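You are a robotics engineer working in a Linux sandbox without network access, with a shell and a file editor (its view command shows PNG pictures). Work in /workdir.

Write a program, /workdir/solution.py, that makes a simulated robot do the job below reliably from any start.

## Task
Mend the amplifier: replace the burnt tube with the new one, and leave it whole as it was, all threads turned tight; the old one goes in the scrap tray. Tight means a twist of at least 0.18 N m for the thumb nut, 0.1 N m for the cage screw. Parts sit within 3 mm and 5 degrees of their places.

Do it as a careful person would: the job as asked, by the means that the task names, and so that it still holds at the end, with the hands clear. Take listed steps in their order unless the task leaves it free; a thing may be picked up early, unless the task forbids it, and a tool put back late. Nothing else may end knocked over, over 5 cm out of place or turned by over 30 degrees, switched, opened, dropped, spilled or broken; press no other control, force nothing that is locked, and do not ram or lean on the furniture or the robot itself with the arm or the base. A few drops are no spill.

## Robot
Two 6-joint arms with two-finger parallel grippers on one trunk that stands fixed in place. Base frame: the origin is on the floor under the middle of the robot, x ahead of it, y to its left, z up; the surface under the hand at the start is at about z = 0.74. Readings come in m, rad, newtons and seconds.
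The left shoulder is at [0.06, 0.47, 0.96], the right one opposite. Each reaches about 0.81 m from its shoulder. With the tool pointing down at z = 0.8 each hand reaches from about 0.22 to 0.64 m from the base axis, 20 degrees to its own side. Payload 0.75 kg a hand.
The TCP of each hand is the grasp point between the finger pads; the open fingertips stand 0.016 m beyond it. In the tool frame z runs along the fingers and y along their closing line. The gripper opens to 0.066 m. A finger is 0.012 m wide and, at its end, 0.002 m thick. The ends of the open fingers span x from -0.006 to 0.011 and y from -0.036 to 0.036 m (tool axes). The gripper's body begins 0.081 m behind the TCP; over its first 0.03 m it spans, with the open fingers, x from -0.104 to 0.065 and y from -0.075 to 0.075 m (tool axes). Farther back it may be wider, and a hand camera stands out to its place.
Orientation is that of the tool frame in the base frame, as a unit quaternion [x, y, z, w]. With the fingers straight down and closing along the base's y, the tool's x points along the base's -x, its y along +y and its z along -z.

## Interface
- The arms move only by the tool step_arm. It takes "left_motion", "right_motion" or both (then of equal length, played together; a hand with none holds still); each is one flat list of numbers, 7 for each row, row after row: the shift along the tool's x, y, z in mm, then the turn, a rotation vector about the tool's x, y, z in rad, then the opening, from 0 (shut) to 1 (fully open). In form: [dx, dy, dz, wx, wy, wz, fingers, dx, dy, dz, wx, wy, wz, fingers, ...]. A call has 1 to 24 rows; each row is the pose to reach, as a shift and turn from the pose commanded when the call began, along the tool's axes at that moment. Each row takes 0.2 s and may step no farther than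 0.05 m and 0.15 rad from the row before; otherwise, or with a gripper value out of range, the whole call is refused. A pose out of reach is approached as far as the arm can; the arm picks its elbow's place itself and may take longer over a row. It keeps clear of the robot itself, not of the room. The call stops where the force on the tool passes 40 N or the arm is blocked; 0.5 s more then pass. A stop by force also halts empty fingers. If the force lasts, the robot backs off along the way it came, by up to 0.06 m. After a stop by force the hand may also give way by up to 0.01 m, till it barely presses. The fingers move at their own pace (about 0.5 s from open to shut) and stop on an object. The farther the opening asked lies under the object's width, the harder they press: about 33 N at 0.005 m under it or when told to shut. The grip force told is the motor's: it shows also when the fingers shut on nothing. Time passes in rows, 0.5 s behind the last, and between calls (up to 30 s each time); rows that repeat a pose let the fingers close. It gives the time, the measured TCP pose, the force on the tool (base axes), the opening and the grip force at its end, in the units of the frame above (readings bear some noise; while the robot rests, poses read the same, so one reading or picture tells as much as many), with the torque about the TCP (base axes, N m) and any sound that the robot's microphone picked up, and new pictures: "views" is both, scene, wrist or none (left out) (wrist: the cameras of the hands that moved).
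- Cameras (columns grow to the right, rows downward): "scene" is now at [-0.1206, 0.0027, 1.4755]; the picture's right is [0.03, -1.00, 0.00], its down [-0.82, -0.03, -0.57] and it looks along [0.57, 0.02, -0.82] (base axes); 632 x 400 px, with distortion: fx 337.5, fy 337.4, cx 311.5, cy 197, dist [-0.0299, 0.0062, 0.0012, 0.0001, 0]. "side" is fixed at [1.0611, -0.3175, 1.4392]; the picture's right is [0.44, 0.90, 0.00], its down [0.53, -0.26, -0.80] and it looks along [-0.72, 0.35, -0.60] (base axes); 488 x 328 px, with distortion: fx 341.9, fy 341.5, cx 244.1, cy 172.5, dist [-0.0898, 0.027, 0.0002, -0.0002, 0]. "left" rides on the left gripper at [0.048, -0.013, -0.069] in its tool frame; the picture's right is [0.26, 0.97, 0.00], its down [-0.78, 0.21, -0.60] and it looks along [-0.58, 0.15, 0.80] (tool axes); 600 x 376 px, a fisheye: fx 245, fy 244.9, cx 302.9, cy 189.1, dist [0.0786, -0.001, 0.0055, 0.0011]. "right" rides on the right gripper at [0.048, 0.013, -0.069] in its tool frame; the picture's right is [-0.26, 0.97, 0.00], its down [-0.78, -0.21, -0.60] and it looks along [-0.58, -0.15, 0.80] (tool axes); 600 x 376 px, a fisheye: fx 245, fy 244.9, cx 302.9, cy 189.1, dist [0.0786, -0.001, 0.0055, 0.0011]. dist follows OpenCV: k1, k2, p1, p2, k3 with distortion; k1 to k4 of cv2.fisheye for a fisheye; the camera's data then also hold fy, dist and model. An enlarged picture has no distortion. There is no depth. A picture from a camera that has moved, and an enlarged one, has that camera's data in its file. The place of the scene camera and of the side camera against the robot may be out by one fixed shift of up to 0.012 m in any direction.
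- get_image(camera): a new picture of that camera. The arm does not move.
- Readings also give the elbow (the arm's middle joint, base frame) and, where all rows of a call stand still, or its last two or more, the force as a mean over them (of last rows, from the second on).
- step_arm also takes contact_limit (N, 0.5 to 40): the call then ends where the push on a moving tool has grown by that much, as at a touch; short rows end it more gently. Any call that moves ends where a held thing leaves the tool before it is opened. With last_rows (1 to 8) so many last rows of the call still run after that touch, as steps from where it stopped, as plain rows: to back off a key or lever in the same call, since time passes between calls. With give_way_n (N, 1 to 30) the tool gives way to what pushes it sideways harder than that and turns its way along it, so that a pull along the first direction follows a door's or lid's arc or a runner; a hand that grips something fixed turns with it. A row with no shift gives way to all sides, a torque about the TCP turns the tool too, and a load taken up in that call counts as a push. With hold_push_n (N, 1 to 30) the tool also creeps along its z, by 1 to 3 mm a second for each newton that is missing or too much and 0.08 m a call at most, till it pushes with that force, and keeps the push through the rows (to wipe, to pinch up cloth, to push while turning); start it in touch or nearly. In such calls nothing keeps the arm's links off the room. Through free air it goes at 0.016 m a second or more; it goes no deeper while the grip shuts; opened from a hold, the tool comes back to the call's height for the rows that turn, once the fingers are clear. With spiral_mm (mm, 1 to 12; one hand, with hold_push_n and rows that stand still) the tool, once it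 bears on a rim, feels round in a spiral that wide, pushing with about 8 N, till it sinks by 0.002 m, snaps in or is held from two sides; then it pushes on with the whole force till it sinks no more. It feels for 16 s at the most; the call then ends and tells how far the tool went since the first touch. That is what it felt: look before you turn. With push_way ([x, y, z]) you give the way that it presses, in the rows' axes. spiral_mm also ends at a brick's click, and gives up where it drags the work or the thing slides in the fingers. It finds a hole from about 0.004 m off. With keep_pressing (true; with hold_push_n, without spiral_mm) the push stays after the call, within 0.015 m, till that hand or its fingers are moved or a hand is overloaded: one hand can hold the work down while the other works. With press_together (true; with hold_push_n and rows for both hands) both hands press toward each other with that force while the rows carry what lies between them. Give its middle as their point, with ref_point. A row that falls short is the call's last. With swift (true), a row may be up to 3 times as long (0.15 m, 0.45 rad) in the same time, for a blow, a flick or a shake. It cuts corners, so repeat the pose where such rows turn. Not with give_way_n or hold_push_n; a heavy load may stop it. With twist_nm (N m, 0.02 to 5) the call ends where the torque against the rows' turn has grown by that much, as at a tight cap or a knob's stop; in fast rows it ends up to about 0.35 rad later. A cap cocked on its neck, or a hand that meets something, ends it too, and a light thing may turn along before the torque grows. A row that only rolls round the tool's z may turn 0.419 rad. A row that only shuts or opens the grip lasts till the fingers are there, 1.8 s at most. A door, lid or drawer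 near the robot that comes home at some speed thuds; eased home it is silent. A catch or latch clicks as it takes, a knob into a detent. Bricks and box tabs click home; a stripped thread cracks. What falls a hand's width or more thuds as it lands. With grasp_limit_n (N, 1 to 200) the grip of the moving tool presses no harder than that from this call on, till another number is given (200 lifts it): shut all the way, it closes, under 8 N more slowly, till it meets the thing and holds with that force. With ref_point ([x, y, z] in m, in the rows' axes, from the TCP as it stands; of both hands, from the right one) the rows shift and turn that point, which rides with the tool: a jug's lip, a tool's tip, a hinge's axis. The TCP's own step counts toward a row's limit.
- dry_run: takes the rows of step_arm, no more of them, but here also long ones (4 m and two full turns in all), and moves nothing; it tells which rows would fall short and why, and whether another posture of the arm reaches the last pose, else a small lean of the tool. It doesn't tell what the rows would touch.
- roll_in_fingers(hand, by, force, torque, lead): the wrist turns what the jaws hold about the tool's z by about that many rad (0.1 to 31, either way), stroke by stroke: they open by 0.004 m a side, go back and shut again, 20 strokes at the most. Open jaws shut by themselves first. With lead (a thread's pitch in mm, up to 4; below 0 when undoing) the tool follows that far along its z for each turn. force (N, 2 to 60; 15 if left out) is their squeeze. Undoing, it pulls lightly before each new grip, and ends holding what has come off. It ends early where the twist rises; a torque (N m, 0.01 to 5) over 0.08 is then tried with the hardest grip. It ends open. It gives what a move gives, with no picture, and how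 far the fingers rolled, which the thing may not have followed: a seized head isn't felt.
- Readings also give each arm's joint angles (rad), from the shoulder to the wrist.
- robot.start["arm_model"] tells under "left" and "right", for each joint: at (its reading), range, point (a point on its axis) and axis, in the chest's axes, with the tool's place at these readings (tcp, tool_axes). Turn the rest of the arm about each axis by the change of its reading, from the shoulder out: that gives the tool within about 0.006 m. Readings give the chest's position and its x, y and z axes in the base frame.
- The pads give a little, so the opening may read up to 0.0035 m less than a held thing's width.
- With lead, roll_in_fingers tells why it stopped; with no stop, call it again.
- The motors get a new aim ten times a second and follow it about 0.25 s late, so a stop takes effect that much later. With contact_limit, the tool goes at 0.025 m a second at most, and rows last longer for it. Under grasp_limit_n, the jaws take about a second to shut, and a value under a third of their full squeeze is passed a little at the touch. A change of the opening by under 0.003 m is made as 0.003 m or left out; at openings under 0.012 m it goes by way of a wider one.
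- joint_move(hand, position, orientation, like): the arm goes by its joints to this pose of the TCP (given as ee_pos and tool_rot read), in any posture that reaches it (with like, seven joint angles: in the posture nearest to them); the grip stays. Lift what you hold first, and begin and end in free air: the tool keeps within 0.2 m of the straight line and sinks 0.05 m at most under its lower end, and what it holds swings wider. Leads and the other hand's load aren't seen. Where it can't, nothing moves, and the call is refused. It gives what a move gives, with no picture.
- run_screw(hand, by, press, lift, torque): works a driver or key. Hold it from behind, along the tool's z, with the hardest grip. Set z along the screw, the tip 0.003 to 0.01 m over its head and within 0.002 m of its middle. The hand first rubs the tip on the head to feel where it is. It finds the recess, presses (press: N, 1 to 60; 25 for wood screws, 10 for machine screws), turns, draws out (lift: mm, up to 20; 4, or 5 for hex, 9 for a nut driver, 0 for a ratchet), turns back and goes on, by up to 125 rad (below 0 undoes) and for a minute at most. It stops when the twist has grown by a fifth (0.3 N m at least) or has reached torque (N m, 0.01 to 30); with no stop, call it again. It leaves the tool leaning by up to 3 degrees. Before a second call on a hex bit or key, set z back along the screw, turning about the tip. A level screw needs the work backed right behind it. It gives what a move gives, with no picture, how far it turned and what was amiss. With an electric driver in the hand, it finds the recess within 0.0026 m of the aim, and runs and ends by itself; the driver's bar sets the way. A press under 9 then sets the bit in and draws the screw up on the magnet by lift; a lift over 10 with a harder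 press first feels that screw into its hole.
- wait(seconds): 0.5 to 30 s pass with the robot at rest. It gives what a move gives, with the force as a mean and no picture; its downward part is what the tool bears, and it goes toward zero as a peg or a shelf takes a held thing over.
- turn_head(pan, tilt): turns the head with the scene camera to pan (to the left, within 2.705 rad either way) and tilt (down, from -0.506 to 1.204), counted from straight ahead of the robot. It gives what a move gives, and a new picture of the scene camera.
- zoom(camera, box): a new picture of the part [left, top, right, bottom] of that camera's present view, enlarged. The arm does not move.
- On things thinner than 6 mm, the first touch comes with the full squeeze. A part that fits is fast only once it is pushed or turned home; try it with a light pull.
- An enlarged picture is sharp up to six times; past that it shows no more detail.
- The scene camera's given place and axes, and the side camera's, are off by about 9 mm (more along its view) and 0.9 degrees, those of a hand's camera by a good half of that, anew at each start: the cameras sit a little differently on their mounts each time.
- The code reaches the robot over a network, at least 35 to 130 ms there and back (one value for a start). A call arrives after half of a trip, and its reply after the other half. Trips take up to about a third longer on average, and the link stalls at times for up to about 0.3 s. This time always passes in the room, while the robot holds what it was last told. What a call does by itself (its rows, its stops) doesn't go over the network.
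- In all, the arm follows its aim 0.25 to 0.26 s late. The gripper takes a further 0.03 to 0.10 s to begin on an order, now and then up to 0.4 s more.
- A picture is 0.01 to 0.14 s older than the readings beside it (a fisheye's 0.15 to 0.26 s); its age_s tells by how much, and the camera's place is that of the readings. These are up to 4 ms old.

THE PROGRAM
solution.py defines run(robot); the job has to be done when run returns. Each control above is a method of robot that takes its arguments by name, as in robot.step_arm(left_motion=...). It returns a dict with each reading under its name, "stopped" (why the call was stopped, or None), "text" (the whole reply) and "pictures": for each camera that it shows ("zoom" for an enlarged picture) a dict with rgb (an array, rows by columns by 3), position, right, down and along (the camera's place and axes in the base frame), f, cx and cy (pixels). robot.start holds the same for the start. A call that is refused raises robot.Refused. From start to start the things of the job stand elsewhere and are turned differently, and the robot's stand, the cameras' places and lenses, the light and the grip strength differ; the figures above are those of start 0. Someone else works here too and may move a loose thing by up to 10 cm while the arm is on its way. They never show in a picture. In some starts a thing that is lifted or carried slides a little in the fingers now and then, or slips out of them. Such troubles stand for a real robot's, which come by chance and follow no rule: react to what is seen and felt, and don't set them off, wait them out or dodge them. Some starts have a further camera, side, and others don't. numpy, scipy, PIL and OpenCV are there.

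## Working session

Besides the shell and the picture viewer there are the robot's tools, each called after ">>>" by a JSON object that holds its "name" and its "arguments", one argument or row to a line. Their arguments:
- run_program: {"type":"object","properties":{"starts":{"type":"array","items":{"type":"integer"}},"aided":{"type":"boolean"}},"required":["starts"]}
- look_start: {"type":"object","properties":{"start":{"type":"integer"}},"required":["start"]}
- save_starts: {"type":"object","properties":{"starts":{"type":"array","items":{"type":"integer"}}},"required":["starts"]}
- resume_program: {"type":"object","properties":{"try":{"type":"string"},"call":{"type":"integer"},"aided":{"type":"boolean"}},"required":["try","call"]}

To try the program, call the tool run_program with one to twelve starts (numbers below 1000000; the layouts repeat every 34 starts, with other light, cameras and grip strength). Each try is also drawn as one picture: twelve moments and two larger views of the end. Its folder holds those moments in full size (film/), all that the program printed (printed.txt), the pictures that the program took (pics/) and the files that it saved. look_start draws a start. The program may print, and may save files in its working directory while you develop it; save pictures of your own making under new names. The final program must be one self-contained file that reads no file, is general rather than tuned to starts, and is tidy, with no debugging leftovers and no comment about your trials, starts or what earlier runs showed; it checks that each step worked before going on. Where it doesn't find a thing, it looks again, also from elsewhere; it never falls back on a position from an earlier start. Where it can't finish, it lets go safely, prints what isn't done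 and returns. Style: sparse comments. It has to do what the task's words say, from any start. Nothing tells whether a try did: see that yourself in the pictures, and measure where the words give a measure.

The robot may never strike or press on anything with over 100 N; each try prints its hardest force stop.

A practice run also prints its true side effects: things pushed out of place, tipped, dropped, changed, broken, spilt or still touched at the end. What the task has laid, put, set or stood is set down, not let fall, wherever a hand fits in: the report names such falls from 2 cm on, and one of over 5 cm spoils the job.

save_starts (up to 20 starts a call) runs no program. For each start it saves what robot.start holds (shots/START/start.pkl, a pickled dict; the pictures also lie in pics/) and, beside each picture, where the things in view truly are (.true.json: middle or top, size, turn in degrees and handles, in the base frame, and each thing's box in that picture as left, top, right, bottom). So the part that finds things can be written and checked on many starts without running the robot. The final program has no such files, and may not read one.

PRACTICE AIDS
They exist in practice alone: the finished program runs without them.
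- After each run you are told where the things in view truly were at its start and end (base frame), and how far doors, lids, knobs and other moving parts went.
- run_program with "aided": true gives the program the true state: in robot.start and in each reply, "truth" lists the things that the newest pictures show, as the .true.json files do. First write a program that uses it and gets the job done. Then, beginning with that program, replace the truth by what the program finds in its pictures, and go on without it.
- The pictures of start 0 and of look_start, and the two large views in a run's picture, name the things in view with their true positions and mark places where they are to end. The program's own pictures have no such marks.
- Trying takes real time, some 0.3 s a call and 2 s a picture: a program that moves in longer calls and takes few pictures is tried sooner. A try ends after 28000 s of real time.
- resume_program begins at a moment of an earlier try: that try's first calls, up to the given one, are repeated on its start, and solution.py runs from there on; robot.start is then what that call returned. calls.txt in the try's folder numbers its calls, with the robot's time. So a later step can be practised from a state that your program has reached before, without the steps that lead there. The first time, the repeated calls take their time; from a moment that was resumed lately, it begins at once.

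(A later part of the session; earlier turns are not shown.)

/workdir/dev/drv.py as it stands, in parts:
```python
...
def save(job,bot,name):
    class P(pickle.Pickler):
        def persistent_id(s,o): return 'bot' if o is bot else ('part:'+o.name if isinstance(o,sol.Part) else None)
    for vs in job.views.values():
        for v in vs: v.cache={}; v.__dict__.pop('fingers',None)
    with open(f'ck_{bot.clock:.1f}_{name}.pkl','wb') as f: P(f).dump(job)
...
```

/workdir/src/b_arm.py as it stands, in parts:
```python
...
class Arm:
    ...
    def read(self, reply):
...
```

>>> {"name": "run_program", "arguments": {
  "starts": [631,632,633,634,635,636,637,638,639,640,641,642]
}}

```text
start 631: the program ran to its end; ended at 1323 s after 740 calls; force stops 0; side effects: none; picture: runs/101_start631/film.png
truly, at the start (base frame, m): tube retainer bar middle [0.409, 0.034, 0.879], turned -90.0 degrees; tube cage middle [0.409, 0.01, 0.873], turned -90.0 degrees; rectifier tube middle [0.409, -0.056, 0.838], turned -90.0 degrees; tube middle [0.409, -0.002, 0.842], turned -90.0 degrees; tube middle [0.358, -0.361, 0.755], turned 5.0 degrees; thumb nut middle [0.409, 0.034, 0.893], turned -90.0 degrees; cage screw middle [0.409, 0.118, 0.916], turned -90.0 degrees; burnt tube middle [0.409, 0.07, 0.842], turned -90.0 degrees; scrap top [0.469, -0.36, 0.744], turned -92.0 degrees; tube power amplifier middle [0.445, 0.01, 0.829], turned -90.0 degrees; cross screwdriver middle [0.445, -0.214, 0.755], turned 4.0 degrees; scrap tray middle [0.469, -0.36, 0.756], turned -92.0 degrees
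truly, at the end (base frame, m): tube retainer bar middle [0.409, 0.034, 0.879], turned -90.0 degrees; tube cage middle [0.409, 0.01, 0.873], turned -90.0 degrees; rectifier tube middle [0.409, -0.056, 0.838], turned -90.0 degrees; tube middle [0.409, -0.002, 0.842], turned -90.0 degrees; tube middle [0.409, 0.07, 0.842], turned -90.0 degrees; thumb nut middle [0.409, 0.034, 0.893], turned 16.0 degrees; cage screw middle [0.409, 0.118, 0.916], turned 39.0 degrees; cage screw middle [0.409, -0.098, 0.916], turned 30.0 degrees; burnt tube middle [0.466, -0.363, 0.76], turned -163.0 degrees; scrap top [0.469, -0.36, 0.744], turned -92.0 degrees; scrap tray middle [0.469, -0.36, 0.756], turned -92.0 degrees; cross screwdriver middle [0.445, -0.214, 0.755], turned 4.0 degrees
The amplifier is mended.

start 632: the program ran to its end; ended at 1416 s after 782 calls; force stops 0; side effects: none; picture: runs/101_start632/film.png
truly, at the start (base frame, m): tube retainer bar middle [0.359, 0.084, 0.879], turned -90.0 degrees; tube cage middle [0.359, 0.06, 0.873], turned -90.0 degrees; rectifier tube middle [0.359, -0.006, 0.838], turned -90.0 degrees; tube middle [0.359, 0.048, 0.842], turned -90.0 degrees; tube middle [0.32, -0.17, 0.755], turned 139.0 degrees; thumb nut middle [0.359, 0.084, 0.893], turned -90.0 degrees; cage screw middle [0.359, 0.168, 0.916], turned -90.0 degrees; cage screw middle [0.359, -0.048, 0.916], turned -90.0 degrees; burnt tube middle [0.359, 0.12, 0.842], turned -90.0 degrees; scrap top [0.441, -0.322, 0.744], turned -108.0 degrees; tube power amplifier middle [0.395, 0.06, 0.829], turned -90.0 degrees; cross screwdriver middle [0.478, -0.132, 0.755], turned 2.0 degrees; scrap tray middle [0.441, -0.322, 0.756], turned -108.0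 degrees; leaflet middle [0.708, 0.078, 0.873], turned -89.0 degrees
truly, at the end (base frame, m): tube retainer bar middle [0.36, 0.083, 0.879], turned -90.0 degrees; tube cage middle [0.359, 0.06, 0.873], turned -90.0 degrees; rectifier tube middle [0.359, -0.006, 0.838], turned -90.0 degrees; tube middle [0.359, 0.048, 0.842], turned -90.0 degrees; tube middle [0.359, 0.12, 0.842], turned -90.0 degrees; thumb nut middle [0.359, 0.084, 0.893], turned -9.0 degrees; cage screw middle [0.359, 0.168, 0.916], turned 27.0 degrees; cage screw middle [0.359, -0.048, 0.916], turned 27.0 degrees; burnt tube middle [0.433, -0.33, 0.759], turned -115.0 degrees; scrap top [0.441, -0.322, 0.744], turned -108.0 degrees; scrap tray middle [0.441, -0.322, 0.756], turned -108.0 degrees; medium diffuser block middle [0.53, -0.585, 0.778], turned 95.0 degrees; cross screwdriver middle [0.478, -0.132, 0.755], turned 2.0 degrees; tube power amplifier middle [0.395, 0.06, 0.829], turned -90.0 degrees
The amplifier is mended.

start 633: the program ran to its end; ended at 1706 s after 931 calls; force stops 0; side effects: none; picture: runs/101_start633/film.png
truly, at the start (base frame, m): tube retainer bar middle [0.359, 0.084, 0.879], turned -90.0 degrees; tube cage middle [0.359, 0.06, 0.873], turned -90.0 degrees; rectifier tube middle [0.359, -0.006, 0.838], turned -90.0 degrees; tube middle [0.359, 0.048, 0.842], turned -90.0 degrees; tube middle [0.298, -0.224, 0.758], turned -5.0 degrees; thumb nut middle [0.359, 0.084, 0.893], turned -90.0 degrees; cage screw middle [0.359, 0.168, 0.916], turned -90.0 degrees; cage screw middle [0.359, -0.048, 0.916], turned -90.0 degrees; burnt tube middle [0.359, 0.12, 0.842], turned -90.0 degrees; scrap top [0.416, -0.297, 0.744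], turned -94.0 degrees; tube power amplifier middle [0.395, 0.06, 0.829], turned -90.0 degrees; cross screwdriver middle [0.471, -0.171, 0.755], turned 18.0 degrees; scrap tray middle [0.416, -0.297, 0.756], turned -94.0 degrees; leaflet middle [0.71, 0.085, 0.873], turned -91.0 degrees
truly, at the end (base frame, m): tube retainer bar middle [0.359, 0.084, 0.879], turned -90.0 degrees; tube cage middle [0.359, 0.06, 0.873], turned -90.0 degrees; rectifier tube middle [0.359, -0.006, 0.838], turned -90.0 degrees; tube middle [0.359, 0.048, 0.842], turned -90.0 degrees; tube middle [0.359, 0.12, 0.842], turned -90.0 degrees; thumb nut middle [0.359, 0.084, 0.893], turned -164.0 degrees; cage screw middle [0.359, 0.168, 0.916], turned 44.0 degrees; cage screw middle [0.359, -0.048, 0.916], turned 23.0 degrees; burnt tube middle [0.416, -0.299, 0.76], turned 178.0 degrees; scrap top [0.416, -0.297, 0.744], turned -94.0 degrees; scrap tray middle [0.416, -0.297, 0.756], turned -94.0 degrees; cross screwdriver middle [0.471, -0.171, 0.755], turned 18.0 degrees; medium diffuser block middle [0.53, -0.585, 0.778], turned 95.0 degrees; tube power amplifier middle [0.395, 0.06, 0.829], turned -90.0 degrees
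put the thumb nut back: the fingers did not get hold
The amplifier is mended.

start 634: the program ran to its end; ended at 1481 s after 822 calls; force stops 0; side effects: none; picture: runs/101_start634/film.png
truly, at the start (base frame, m): tube retainer bar middle [0.359, 0.084, 0.879], turned -90.0 degrees; tube cage middle [0.359, 0.06, 0.873], turned -90.0 degrees; rectifier tube middle [0.359, -0.006, 0.838], turned -90.0 degrees; tube middle [0.359, 0.048, 0.842], turned -90.0 degrees; tube middle [0.332, -0.195, 0.755], turned -90.0 degrees; thumb nut middle [0.359, 0.084, 0.893], turned -90.0 degrees; cage screw middle [0.359, 0.168, 0.916], turned -90.0 degrees; cage screw middle [0.359, -0.048, 0.916], turned -90.0 degrees; burnt tube middle [0.359, 0.12, 0.842], turned -90.0 degrees; scrap top [0.505, -0.319, 0.744], turned -118.0 degrees; tube power amplifier middle [0.395, 0.06, 0.829], turned -90.0 degrees; cross screwdriver middle [0.45, -0.161, 0.755], turned -19.0 degrees; leaflet middle [0.655, 0.13, 0.873], turned -82.0 degrees
truly, at the end (base frame, m): tube retainer bar middle [0.359, 0.084, 0.879], turned -90.0 degrees; tube cage middle [0.359, 0.06, 0.873], turned -90.0 degrees; rectifier tube middle [0.359, -0.006, 0.838], turned -90.0 degrees; tube middle [0.359, 0.048, 0.842], turned -90.0 degrees; tube middle [0.359, 0.12, 0.842], turned -89.0 degrees; thumb nut middle [0.359, 0.084, 0.893], turned -5.0 degrees; cage screw middle [0.359, 0.168, 0.916], turned 36.0 degrees; cage screw middle [0.359, -0.048, 0.916], turned 25.0 degrees; burnt tube middle [0.499, -0.318, 0.76], turned -166.0 degrees; scrap top [0.505, -0.319, 0.744], turned -118.0 degrees; scrap tray middle [0.505, -0.319, 0.756], turned -118.0 degrees; cross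 screwdriver middle [0.45, -0.161, 0.755], turned -19.0 degrees; medium diffuser block middle [0.53, -0.585, 0.778], turned 95.0 degrees; tube power amplifier middle [0.395, 0.06, 0.829], turned -90.0 degrees
The amplifier is mended.

start 635: the program ran to its end; ended at 1357 s after 749 calls; force stops 0; side effects: none; picture: runs/101_start635/film.png
truly, at the start (base frame, m): tube retainer bar middle [0.409, 0.034, 0.879], turned -90.0 degrees; tube cage middle [0.409, 0.01, 0.873], turned -90.0 degrees; rectifier tube middle [0.409, -0.056, 0.838], turned -90.0 degrees; tube middle [0.409, -0.002, 0.842], turned -90.0 degrees; tube middle [0.296, -0.1, 0.755], turned -3.0 degrees; thumb nut middle [0.409, 0.034, 0.893], turned -90.0 degrees; cage screw middle [0.409, 0.118, 0.916], turned -90.0 degrees; cage screw middle [0.409, -0.098, 0.916], turned -90.0 degrees; burnt tube middle [0.409, 0.07, 0.842], turned -90.0 degrees; scrap top [0.498, -0.338, 0.744], turned -101.0 degrees; tube power amplifier middle [0.445, 0.01, 0.829], turned -90.0 degrees; cross screwdriver middle [0.474, -0.192, 0.755], turned -11.0 degrees; scrap tray middle [0.498, -0.338, 0.756], turned -101.0 degrees; leaflet middle [0.702, 0.041, 0.873], turned -87.0 degrees
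truly, at the end (base frame, m): tube retainer bar middle [0.409, 0.033, 0.879], turned -90.0 degrees; tube cage middle [0.409, 0.01, 0.873], turned -90.0 degrees; rectifier tube middle [0.409, -0.056, 0.838], turned -90.0 degrees; tube middle [0.409, -0.002, 0.842], turned -90.0 degrees; tube middle [0.409, 0.07, 0.842], turned -91.0 degrees; thumb nut middle [0.409, 0.034, 0.893], turned -2.0 degrees; cage screw middle [0.409, 0.118, 0.916], turned 36.0 degrees; cage screw middle [0.409, -0.098, 0.916], turned 68.0 degrees; burnt tube middle [0.491, -0.345, 0.759], turned -108.0 degrees; scrap top [0.498, -0.338, 0.744], turned -101.0 degrees; scrap tray middle [0.498, -0.338, 0.756], turned -101.0 degrees; cross screwdriver middle [0.474, -0.192, 0.755], turned -11.0 degrees
take the retainer bar off: something is in the way of the fingers
plug the new tube in: something has slipped out of the right hand
The amplifier is mended.

start 636: the program ran to its end; ended at 1303 s after 700 calls; force stops 0; side effects: none; picture: runs/101_start636/film.png
truly, at the start (base frame, m): tube retainer bar middle [0.359, 0.084, 0.879], turned -90.0 degrees; tube cage middle [0.359, 0.06, 0.873], turned -90.0 degrees; rectifier tube middle [0.359, -0.006, 0.838], turned -90.0 degrees; tube middle [0.359, 0.048, 0.842], turned -90.0 degrees; tube middle [0.326, -0.276, 0.755], turned -23.0 degrees; thumb nut middle [0.359, 0.084, 0.893], turned -90.0 degrees; cage screw middle [0.359, 0.168, 0.916], turned -90.0 degrees; cage screw middle [0.359, -0.048, 0.916], turned -90.0 degrees; burnt tube middle [0.359, 0.12, 0.842], turned -90.0 degrees; scrap top [0.48, -0.324, 0.744], turned -110.0 degrees; tube power amplifier middle [0.395, 0.06, 0.829], turned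 -90.0 degrees; cross screwdriver middle [0.393, -0.162, 0.755], turned -3.0 degrees; scrap tray middle [0.48, -0.324, 0.756], turned -110.0 degrees; leaflet middle [0.665, 0.001, 0.873], turned -78.0 degrees
truly, at the end (base frame, m): tube retainer bar middle [0.36, 0.084, 0.879], turned -90.0 degrees; tube cage middle [0.359, 0.06, 0.873], turned -90.0 degrees; rectifier tube middle [0.359, -0.006, 0.838], turned -90.0 degrees; tube middle [0.359, 0.048, 0.842], turned -90.0 degrees; tube middle [0.359, 0.12, 0.842], turned -90.0 degrees; thumb nut middle [0.359, 0.084, 0.893], turned -58.0 degrees; cage screw middle [0.359, 0.168, 0.916], turned 37.0 degrees; cage screw middle [0.359, -0.048, 0.916], turned 28.0 degrees; burnt tube middle [0.476, -0.322, 0.759], turned 92.0 degrees; scrap top [0.48, -0.324, 0.744], turned -110.0 degrees; scrap tray middle [0.48, -0.324, 0.756], turned -110.0 degrees; cross screwdriver middle [0.393, -0.162, 0.755], turned -3.0 degrees; medium diffuser block middle [0.53, -0.585, 0.778], turned 95.0 degrees; tube power amplifier middle [0.395, 0.06, 0.829], turned -90.0 degrees
The amplifier is mended.

start 637: the program ran to its end; ended at 1229 s after 699 calls; force stops 0; side effects: none; picture: runs/101_start637/film.png
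truly, at the start (base frame, m): tube retainer bar middle [0.409, 0.134, 0.879], turned -90.0 degrees; tube cage middle [0.409, 0.11, 0.873], turned -90.0 degrees; rectifier tube middle [0.409, 0.044, 0.838], turned -90.0 degrees; tube middle [0.409, 0.098, 0.842], turned -90.0 degrees; tube middle [0.256, 0.062, 0.755], turned -5.0 degrees; thumb nut middle [0.409, 0.134, 0.893], turned -90.0 degrees; cage screw middle [0.409, 0.218, 0.916], turned -90.0 degrees; cage screw middle [0.409, 0.002, 0.916], turned -90.0 degrees; burnt tube middle [0.409, 0.17, 0.842], turned -90.0 degrees; scrap top [0.468, -0.228, 0.744], turned -128.0 degrees; tube power amplifier middle [0.445, 0.11, 0.829], turned -90.0 degrees; cross screwdriver middle [0.456, -0.099, 0.755], turned -5.0 degrees; scrap tray middle [0.468, -0.228, 0.756], turned -128.0 degrees
truly, at the end (base frame, m): tube retainer bar middle [0.409, 0.134, 0.879], turned -90.0 degrees; tube cage middle [0.409, 0.11, 0.873], turned -90.0 degrees; rectifier tube middle [0.409, 0.044, 0.838], turned -90.0 degrees; tube middle [0.409, 0.098, 0.842], turned -90.0 degrees; tube middle [0.409, 0.17, 0.842], turned -90.0 degrees; thumb nut middle [0.409, 0.134, 0.893], turned -2.0 degrees; cage screw middle [0.409, 0.218, 0.916], turned 32.0 degrees; cage screw middle [0.409, 0.002, 0.916], turned 24.0 degrees; burnt tube middle [0.463, -0.228, 0.76], turned 157.0 degrees; scrap top [0.468, -0.228, 0.744], turned -128.0 degrees; scrap tray middle [0.468, -0.228, 0.756], turned -128.0 degrees; tube power amplifier middle [0.445, 0.11, 0.829], turned -90.0 degrees; medium diffuser block middle [0.58, -0.535, 0.778], turned 95.0 degrees; cross screwdriver middle [0.456, -0.099, 0.755], turned -5.0 degrees
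The amplifier is mended.

start 638: the program ran to its end; ended at 1235 s after 670 calls; force stops 0; side effects: none; picture: runs/101_start638/film.png
truly, at the start (base frame, m): tube retainer bar middle [0.359, 0.084, 0.879], turned -90.0 degrees; tube cage middle [0.359, 0.06, 0.873], turned -90.0 degrees; rectifier tube middle [0.359, -0.006, 0.838], turned -90.0 degrees; tube middle [0.359, 0.048, 0.842], turned -90.0 degrees; tube middle [0.298, -0.247, 0.755], turned 58.0 degrees; thumb nut middle [0.359, 0.084, 0.893], turned -90.0 degrees; cage screw middle [0.359, 0.168, 0.916], turned -90.0 degrees; cage screw middle [0.359, -0.048, 0.916], turned -90.0 degrees; burnt tube middle [0.359, 0.12, 0.842], turned -90.0 degrees; scrap top [0.464, -0.303, 0.744], turned -104.0 degrees; tube power amplifier middle [0.395, 0.06, 0.829], turned -90.0 degrees; cross screwdriver middle [0.416, -0.138, 0.755], turned 5.0 degrees; scrap tray middle [0.464, -0.303, 0.756], turned -104.0 degrees; leaflet middle [0.657, 0.136, 0.873], turned -82.0 degrees
truly, at the end (base frame, m): tube retainer bar middle [0.359, 0.083, 0.879], turned -90.0 degrees; tube cage middle [0.359, 0.06, 0.873], turned -90.0 degrees; rectifier tube middle [0.359, -0.006, 0.838], turned -90.0 degrees; tube middle [0.359, 0.048, 0.842], turned -90.0 degrees; tube middle [0.359, 0.12, 0.842], turned -90.0 degrees; thumb nut middle [0.359, 0.084, 0.893], turned -10.0 degrees; cage screw middle [0.359, 0.168, 0.916], turned 30.0 degrees; cage screw middle [0.359, -0.048, 0.916], turned 22.0 degrees; burnt tube middle [0.459, -0.306, 0.76], turned -141.0 degrees; scrap top [0.464, -0.303, 0.744], turned -104.0 degrees; scrap tray middle [0.464, -0.303, 0.756], turned -104.0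 degrees; cross screwdriver middle [0.416, -0.138, 0.755], turned 5.0 degrees; medium diffuser block middle [0.53, -0.585, 0.778], turned 95.0 degrees; tube power amplifier middle [0.395, 0.06, 0.829], turned -90.0 degrees
The amplifier is mended.

start 639: the program ran to its end; ended at 1494 s after 814 calls; force stops 0; side effects: none; picture: runs/101_start639/film.png
truly, at the start (base frame, m): tube retainer bar middle [0.359, 0.084, 0.879], turned -90.0 degrees; tube cage middle [0.359, 0.06, 0.873], turned -90.0 degrees; rectifier tube middle [0.359, -0.006, 0.838], turned -90.0 degrees; tube middle [0.359, 0.048, 0.842], turned -90.0 degrees; tube middle [0.226, -0.018, 0.755], turned 40.0 degrees; thumb nut middle [0.359, 0.084, 0.893], turned -90.0 degrees; cage screw middle [0.359, 0.168, 0.916], turned -90.0 degrees; cage screw middle [0.359, -0.048, 0.916], turned -90.0 degrees; burnt tube middle [0.359, 0.12, 0.842], turned -90.0 degrees; scrap top [0.405, -0.283, 0.744], turned 161.0 degrees; cross screwdriver middle [0.419, -0.137, 0.755], turned 8.0 degrees; tube power amplifier middle [0.395, 0.06, 0.829], turned -90.0 degrees; scrap tray middle [0.405, -0.283, 0.756], turned 161.0 degrees; leaflet middle [0.681, -0.017, 0.873], turned -80.0 degrees
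truly, at the end (base frame, m): tube retainer bar middle [0.359, 0.084, 0.879], turned -89.0 degrees; tube cage middle [0.359, 0.06, 0.873], turned -90.0 degrees; rectifier tube middle [0.359, -0.006, 0.838], turned -90.0 degrees; tube middle [0.359, 0.048, 0.842], turned -90.0 degrees; tube middle [0.359, 0.12, 0.842], turned -91.0 degrees; thumb nut middle [0.359, 0.084, 0.893], turned -9.0 degrees; cage screw middle [0.359, 0.168, 0.916], turned 30.0 degrees; cage screw middle [0.359, -0.048, 0.916], turned 1.0 degrees; burnt tube middle [0.4, -0.286, 0.76], turned -170.0 degrees; scrap top [0.405, -0.283, 0.744], turned 161.0 degrees; scrap tray middle [0.405, -0.283, 0.756], turned 161.0 degrees; cross screwdriver middle [0.419, -0.137, 0.755], turned 8.0 degrees; medium diffuser block middle [0.53, -0.585, 0.778], turned 95.0 degrees; tube power amplifier middle [0.395, 0.06, 0.829], turned -90.0 degrees
The amplifier is mended.

start 640: the program ran to its end; ended at 1482 s after 906 calls; force stops 0; side effects: none; picture: runs/101_start640/film.png
truly, at the start (base frame, m): tube retainer bar middle [0.359, 0.084, 0.879], turned -90.0 degrees; tube cage middle [0.359, 0.06, 0.873], turned -90.0 degrees; rectifier tube middle [0.359, -0.006, 0.838], turned -90.0 degrees; tube middle [0.359, 0.048, 0.842], turned -90.0 degrees; tube middle [0.306, -0.232, 0.755], turned -6.0 degrees; thumb nut middle [0.359, 0.084, 0.893], turned -90.0 degrees; cage screw middle [0.359, 0.168, 0.916], turned -90.0 degrees; cage screw middle [0.359, -0.048, 0.916], turned -90.0 degrees; burnt tube middle [0.359, 0.12, 0.842], turned -90.0 degrees; scrap top [0.453, -0.279, 0.744], turned -69.0 degrees; tube power amplifier middle [0.395, 0.06, 0.829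], turned -90.0 degrees; cross screwdriver middle [0.468, -0.152, 0.755], turned 0.0 degrees; scrap tray middle [0.453, -0.279, 0.756], turned -69.0 degrees; leaflet middle [0.652, 0.107, 0.873], turned -80.0 degrees
truly, at the end (base frame, m): tube retainer bar middle [0.359, 0.084, 0.879], turned -90.0 degrees; tube cage middle [0.359, 0.061, 0.873], turned -90.0 degrees; rectifier tube middle [0.359, -0.006, 0.838], turned -90.0 degrees; tube middle [0.359, 0.048, 0.842], turned -90.0 degrees; tube middle [0.359, 0.12, 0.842], turned -90.0 degrees; thumb nut middle [0.359, 0.084, 0.893], turned -12.0 degrees; cage screw middle [0.359, 0.168, 0.916], turned 49.0 degrees; cage screw middle [0.359, -0.048, 0.916], turned 19.0 degrees; burnt tube middle [0.452, -0.278, 0.76], turned 156.0 degrees; scrap top [0.453, -0.279, 0.744], turned -69.0 degrees; scrap tray middle [0.453, -0.279, 0.756], turned -69.0 degrees; cross screwdriver middle [0.468, -0.152, 0.755], turned 0.0 degrees; medium diffuser block middle [0.53, -0.585, 0.778], turned 95.0 degrees; tube power amplifier middle [0.395, 0.06, 0.829], turned -90.0 degrees
The amplifier is mended.

start 641: the program ran to its end; ended at 1283 s after 697 calls; force stops 0; side effects: none; picture: runs/101_start641/film.png
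truly, at the start (base frame, m): tube retainer bar middle [0.359, -0.016, 0.879], turned -90.0 degrees; tube cage middle [0.359, -0.04, 0.873], turned -90.0 degrees; rectifier tube middle [0.359, -0.106, 0.838], turned -90.0 degrees; tube middle [0.359, -0.052, 0.842], turned -90.0 degrees; tube middle [0.295, -0.419, 0.755], turned -66.0 degrees; thumb nut middle [0.359, -0.016, 0.893], turned -90.0 degrees; cage screw middle [0.359, 0.068, 0.916], turned -90.0 degrees; cage screw middle [0.359, -0.148, 0.916], turned -90.0 degrees; burnt tube middle [0.359, 0.02, 0.842], turned -90.0 degrees; scrap top [0.456, -0.401, 0.744], turned -78.0 degrees; tube power amplifier middle [0.395, -0.04, 0.829], turned -90.0 degrees; cross screwdriver middle [0.399, -0.243, 0.755], turned -10.0 degrees; scrap tray middle [0.456, -0.401, 0.756], turned -78.0 degrees
truly, at the end (base frame, m): tube retainer bar middle [0.36, -0.016, 0.879], turned -89.0 degrees; tube cage middle [0.359, -0.04, 0.873], turned -90.0 degrees; rectifier tube middle [0.359, -0.106, 0.838], turned -90.0 degrees; tube middle [0.359, -0.052, 0.842], turned -90.0 degrees; tube middle [0.359, 0.02, 0.842], turned -92.0 degrees; thumb nut middle [0.359, -0.016, 0.893], turned -18.0 degrees; cage screw middle [0.359, 0.068, 0.916], turned 36.0 degrees; cage screw middle [0.359, -0.148, 0.916], turned 34.0 degrees; burnt tube middle [0.45, -0.4, 0.76], turned 126.0 degrees; scrap top [0.456, -0.401, 0.744], turned -78.0 degrees; cross screwdriver middle [0.399, -0.243, 0.755], turned -10.0 degrees; scrap tray middle [0.456, -0.401, 0.756], turned -78.0 degrees; tube power amplifier middle [0.395, -0.04, 0.829], turned -90.0 degrees
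The amplifier is mended.

start 642: the program ran to its end; ended at 1251 s after 695 calls; force stops 0; side effects: none; picture: runs/101_start642/film.png
truly, at the start (base frame, m): tube retainer bar middle [0.359, 0.084, 0.879], turned -90.0 degrees; tube cage middle [0.359, 0.06, 0.873], turned -90.0 degrees; rectifier tube middle [0.359, -0.006, 0.838], turned -90.0 degrees; tube middle [0.359, 0.048, 0.842], turned -90.0 degrees; tube middle [0.302, -0.24, 0.755], turned -13.0 degrees; thumb nut middle [0.359, 0.084, 0.893], turned -90.0 degrees; cage screw middle [0.359, 0.168, 0.916], turned -90.0 degrees; cage screw middle [0.359, -0.048, 0.916], turned -90.0 degrees; burnt tube middle [0.359, 0.12, 0.842], turned -90.0 degrees; scrap top [0.526, -0.313, 0.744], turned -89.0 degrees; tube power amplifier middle [0.395, 0.06, 0.829], turned -90.0 degrees; cross screwdriver middle [0.458, -0.167, 0.755], turned -12.0 degrees; scrap tray middle [0.526, -0.313, 0.756], turned -89.0 degrees; leaflet middle [0.629, 0.162, 0.873], turned -89.0 degrees
truly, at the end (base frame, m): tube retainer bar middle [0.359, 0.083, 0.879], turned -91.0 degrees; tube cage middle [0.359, 0.06, 0.873], turned -90.0 degrees; rectifier tube middle [0.359, -0.006, 0.838], turned -90.0 degrees; tube middle [0.359, 0.048, 0.842], turned -90.0 degrees; tube middle [0.359, 0.12, 0.842], turned -91.0 degrees; thumb nut middle [0.359, 0.084, 0.893], turned -13.0 degrees; cage screw middle [0.359, 0.168, 0.916], turned 38.0 degrees; cage screw middle [0.359, -0.048, 0.916], turned 22.0 degrees; burnt tube middle [0.52, -0.316, 0.76], turned -176.0 degrees; scrap top [0.526, -0.313, 0.744], turned -89.0 degrees; scrap tray middle [0.526, -0.313, 0.756], turned -89.0 degrees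; cross screwdriver middle [0.458, -0.167, 0.755], turned -12.0 degrees; medium diffuser block middle [0.53, -0.585, 0.778], turned 95.0 degrees; tube power amplifier middle [0.395, 0.06, 0.829], turned -90.0 degrees
The amplifier is mended.
```

```bash
cd /workdir; cat src/f_thread.py | sed -n 1,117p | cut -c1-170; sed -n 141,156p src/g_job.py; sed -n 564,575p src/g_job.py; sed -n 1,3p runs/101_start633/calls.txt | cut -c1-200; ls runs/101_start633
```

```text
# ---------------------------------------------------------------- threads

TURNS = 6
PITCH = 1 * MM
STROKE = 2.9


class Thread:
    """A screw or nut that one hand turns with its fingers; the seat is the middle of its underside when tight."""

    def __init__(self, arm, seat, width, height, rise=0.0):
        self.arm, self.seat, self.width, self.height, self.rise = arm, seat.copy(), width, height, rise
        self.opening = width + 0.008
        # A tall part bears more lean, which keeps the arm away from full stretch.
        self.upright = arm.leaned(frame(DOWN, seat + Z * 0.004 + TIPS), 0.28 + 20 * height)[:3, :3]
        self.slope = norm(self.upright[:2, 2])
        # The fingers keep off what lies under a tall part, lest they drag it round.
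        self.free = max(0, height - 4 * MM) * (0.2 + 0.8 * self.slope)

    def pose(self, roll, tips):
        """The hand about the part, with its fingertips at a height over the seat."""
        pivot = min(self.rise + self.height / 2, tips + 8 * MM)
        axis = frame(self.upright, self.seat + Z * pivot) @ shift(0, 0, pivot - tips - TIP)
        return self.arm.rolled(axis, roll) @ shift(-0.8 * MM, 0, 0)

    def lowest(self, pose):
        corners = [(x, s * (self.opening / 2 + 0.002), TIP) for x in finger_section(TIP, 0)[:2] for s in (1, -1)]
        return apply(pose, corners)[:, 2].min()

    def level_roll(self, wanted):
        """A roll near the wanted one; a leaning hand grips with both fingers at one height."""
        if self.slope < 0.06:
            return wanted
        rolls = np.arange(-STROKE, STROKE + 0.05, 0.1)
        return min(rolls, key=lambda r: abs(self.pose(r, 0)[2, 1]) + 0.03 * abs(r - wanted))

    def feel_seat(self):
        arm, pose = self.arm, self.pose(self.level_roll(self.arm.q[5]), 0)
        arm.set_grip(self.opening)
        arm.hover(pose, 8 * MM + self.rise)
        if arm.lower(pose, 7 * MM) < -4.5 * MM:
            raise Trouble('nothing is under the fingers')
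        self.seat[2] = self.lowest(arm.pose)

    def stand_up(self, roll):
        """Close the fingers bit by bit round a screw that leans in its hole, which tips it in."""
        arm = self.arm
        pose = self.pose(roll, 0.0025 + 0.015 * abs(self.pose(roll, 0)[2, 1])) @ shift(-1.5 * MM, 0, 0)
        arm.set_grip(0.036)
        arm.hover(pose, 0.012, within=1.5 * MM)
        arm.lower(pose)
        for width in np.linspace(0.028, self.width + 0.002, 5):
            arm.set_grip(width)
        arm.let_go(0.036, 0.016)

    def take(self, roll, clear=0.0):
        """Let go, turn the open hand to a roll and grip again, so far clear of the seat."""
        arm, roll, clear = self.arm, self.level_roll(roll), clear + self.free
        spare = 0.3 * (self.rise + self.height - self.free - 4 * MM)
        low = max(clear + 0.3 * MM + spare, self.slope * (0.003 + spare))
        for attempt in range(16):
            if arm.grip == 0:
                arm.set_grip(self.opening)
            miss = arm.place(self.pose(roll, low))
            slack = attempt * 0.06 * MM
            if clear and self.lowest(arm.pose) - self.seat[2] < 0.2 * MM and miss[2] > 0.5 * MM:
                arm.bias[2] += 0.4 * MM
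            if norm(miss[:2]) < 1.3 * MM + slack and -0.8 * MM - spare - slack < miss[2] < (0.6 * MM + spare + slack if clear else 1):
                arm.set_grip(0)
                if arm.holds(self.width):
                    return
        raise Trouble('the fingers do not get hold of a threaded part')

    def turn(self, way, most=2 * STROKE, **options):
        """One stroke, tightening if way is 1; tells the turns made."""
        arm, spin = self.arm, way * self.arm.chain.spin
        self.take(-spin * STROKE, PITCH * (way > 0))
        begin = arm.q[5]
        # A leaning grip wobbles, and the head creeps out of the fingers the farther it is turned.
        room = self.rise - PITCH * (way > 0) + self.height - self.free - 1.2 * MM - self.slope * (self.width + MM)
        angle = np.clip(room / (0.22 * self.width * self.slope + 1e-9), 1.3, min(STROKE - spin * begin, most))
        arm.roll(begin + spin * angle, **options)
        turns = max(0, abs(arm.q[5] - begin) - (0 if arm.holds(self.width) else 0.6)) / (2 * np.pi)
        self.rise = float(np.clip(self.rise - way * turns * PITCH, 0, TURNS * PITCH))
        return turns

    def undo(self, turns):
        for _ in range(30):
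            turns -= self.turn(-1, 2 * np.pi * turns)
            if turns < 0.05:
                return
        raise Trouble('a thread does not come undone')

    def twist(self, angle, step, **options):
        """A short tightening turn with the deepest grip; tells whether it was stopped."""
        arm, spin = self.arm, self.arm.chain.spin
        self.take(float(np.clip(arm.q[5], -1.2, 1.2)))
        arm.roll(arm.aim[5] + spin * angle, step, **options)
        return 'torque' in arm.cell.cut

    def do_up(self, torque):
        """Turn the part down till it resists with a torque, then as tight as the fingers can."""
        turns, stops = 0.0, 0
        # The wrist's torque cannot be told in a far leaning hand, so there the turns are counted.
        while self.slope < 0.12 or turns < TURNS + 2:
            if turns > 2.5 * TURNS:
                raise Trouble('a thread does not come tight')
            turns += max(0.1, self.turn(1, twist_nm=0.085))
            if self.arm.cell.cut and self.rise < 1.5 * MM:
                self.rise, stops = 0.0, stops + 1
                self.twist(1.0, 0.2)
                if self.twist(0.6, 0.08, twist_nm=torque) or stops > 5:
                    break
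        for _ in range(3):
            self.twist(0.7, 0.2)
    def do_screw(self, post):
        thread = self.thread_of(post)
        thread.do_up(0.1)
        self.check_rise(thread, screw_shape, self.tight[post], 0.0)

    def check_rise(self, thread, shape, tight, rise):
        """Let go of a threaded part and see that it stands so much higher than it did at first."""
        thread.arm.let_go(thread.width + 0.02, 0.03)
        now = self.look_round(thread.arm, shape, moved(tight, Z * rise), thread.height / MM, thread.width / 2 + 0.0025)
        note('rise', None if now is None else (now - tight)[:3, 3] * 1000)
        if now is None or abs((now - tight)[2, 3] - rise) > 0.003:
            thread.rise = TURNS * PITCH if now is None else float(np.clip((now - tight)[2, 3], 0, TURNS * PITCH))
            raise Trouble('a thread has not gone all the way')

    # ------------------------------------------------------------ carrying and parking

    def nut_on(self):
        self.put_over_stud(NUT, 0.008)
        self.left.set_grip(self.threads[NUT].opening)

    def do_nut(self):
        arm, thread = self.left, self.threads[NUT]
        arm.set_grip(thread.opening)
        if arm.height() > thread.seat[2] + 0.02:
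            arm.travel(thread.pose(0, 0.03), HIGH)
        thread.do_up(0.2)
        self.check_rise(thread, nut_shape, self.tight[NUT], 0.0)

1 0.8 s joint_move
2 1.6 s joint_move
3 7.1 s step_arm
calls.txt
film
film.png
pics
printed.txt
solution.py
```

View /workdir/runs/101_start633/film.png

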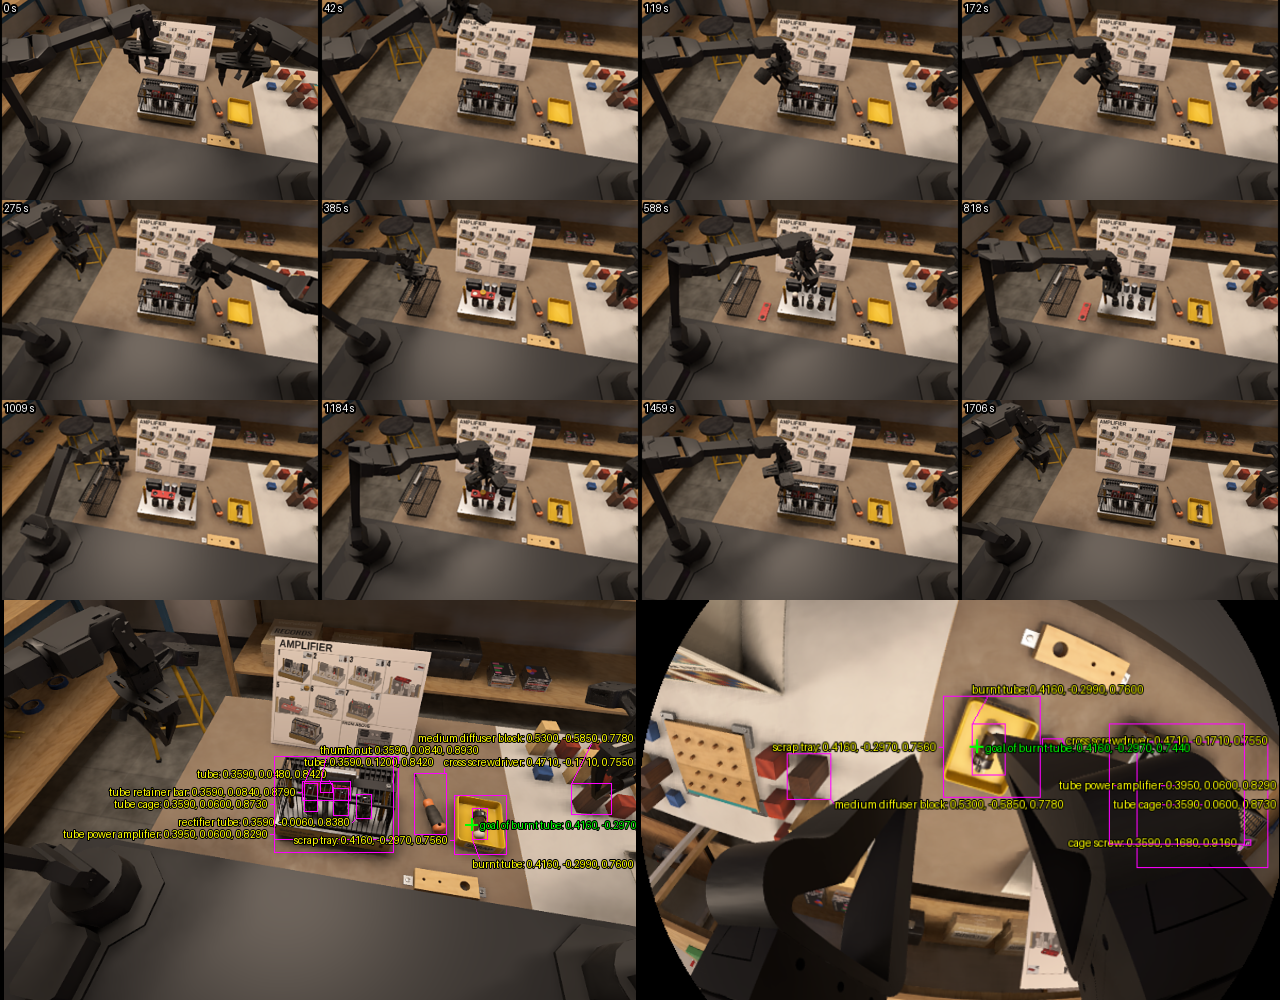

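```bash
cd /workdir; python - <<'E'
import re,glob,json
L=[l.split() for l in open('runs/101_start633/calls.txt')]
print(' '.join(f"{l[0]}:{l[1][:-2]}{l[3][0]}" for l in L if l[3] in('zoom','get_image') and 900<float(l[1])<1400))
fs=sorted(glob.glob('runs/101_start633/pics/*.png')); print(len(fs), [f.split('/')[-1] for f in fs[-70:]])
E
grep -h "thumb nut" runs/0[89]*/printed.txt | head -3; cat runs/101_start633/printed.txt
```

```text
496:933g 498:935g 500:937g 503:941g 505:944g 507:946g 569:1036g 571:1038g 573:1041g 589:1071z 591:1077z 596:1084z 662:1215z 664:1217z 666:1219z 669:1226z 673:1233g 675:1235g 677:1237g 687:1258z 691:1266z 692:1266z 699:1278z 700:1278z 707:1290z 708:1290z 710:1291z 711:1292z 713:1293z 714:1293z 716:1295z 717:1295z 719:1296z 720:1296z 722:1298z 723:1298z 730:1311z 732:1314z 734:1316z
146 ['438_zoom.png', '440_zoom.png', '450_zoom.png', '452_zoom.png', '454_zoom.png', '462_zoom.png', '464_zoom.png', '466_zoom.png', '468_zoom.png', '470_zoom.png', '472_zoom.png', '483_zoom.png', '487_zoom.png', '490_left.png', '492_left.png', '494_left.png', '507_zoom.png', '510_zoom.png', '516_zoom.png', '521_left.png', '523_left.png', '525_left.png', '546_left.png', '548_left.png', '550_left.png', '553_left.png', '555_left.png', '557_left.png', '621_left.png', '623_left.png', '625_left.png', '642_zoom.png', '644_zoom.png', '649_zoom.png', '717_zoom.png', '719_zoom.png', '721_zoom.png', '724_zoom.png', '728_left.png', '730_left.png', '732_left.png', '743_zoom.png', '747_zoom.png', '748_zoom.png', '755_zoom.png', '756_zoom.png', '763_zoom.png', '764_zoom.png', '766_zoom.png', '767_zoom.png', '769_zoom.png', '770_zoom.png', '772_zoom.png', '773_zoom.png', '775_zoom.png', '776_zoom.png', '778_zoom.png', '779_zoom.png', '786_zoom.png', '789_zoom.png', '791_zoom.png',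 '867_zoom.png', '869_zoom.png', '871_zoom.png', '875_zoom.png', '877_zoom.png', '879_zoom.png', '986_zoom.png', '988_zoom.png', '990_zoom.png']
take the thumb nut off: stopped in row 9 (left hand): the force on the tool passed its limit at 52 N (the readings are from after the stop)
take the thumb nut off: stopped in row 8 (left hand): the force on the tool passed its limit at 48 N (the readings are from after the stop)
put the thumb nut back: stopped in row 11 (left hand): the force on the tool passed its limit at 43 N (the readings are from after the stop)
put the thumb nut back: the fingers did not get hold
The amplifier is mended.
```

```bash
cd /workdir; rm -f v/a.png; cat > /tmp/mont.py <<'E'
import sys
from PIL import Image, ImageDraw
def mont(paths,cols=4,W=400,H=400,out='v/a.png',gamma=0.7):
    rows=(len(paths)+cols-1)//cols
    m=Image.new('RGB',(W*cols,H*rows))
    for k,p in enumerate(paths):
        i=Image.open(p).convert('RGB').point(lambda v:int(255*(v/255)**gamma)); i.thumbnail((W,H)); ImageDraw.Draw(i).text((3,3),p.split('/')[-1],fill=(255,255,0)); m.paste(i,((k%cols)*W,(k//cols)*H))
    m.save(out)
E
python - <<'E'
exec(open('/tmp/mont.py').read())
import glob
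mont([glob.glob(f'runs/101_start633/pics/{n}_*.png')[0] for n in (546,553,621,623,642,644,649,717,719,721,724,728)],W=380,H=330)
E
```

```text
(no output)
```

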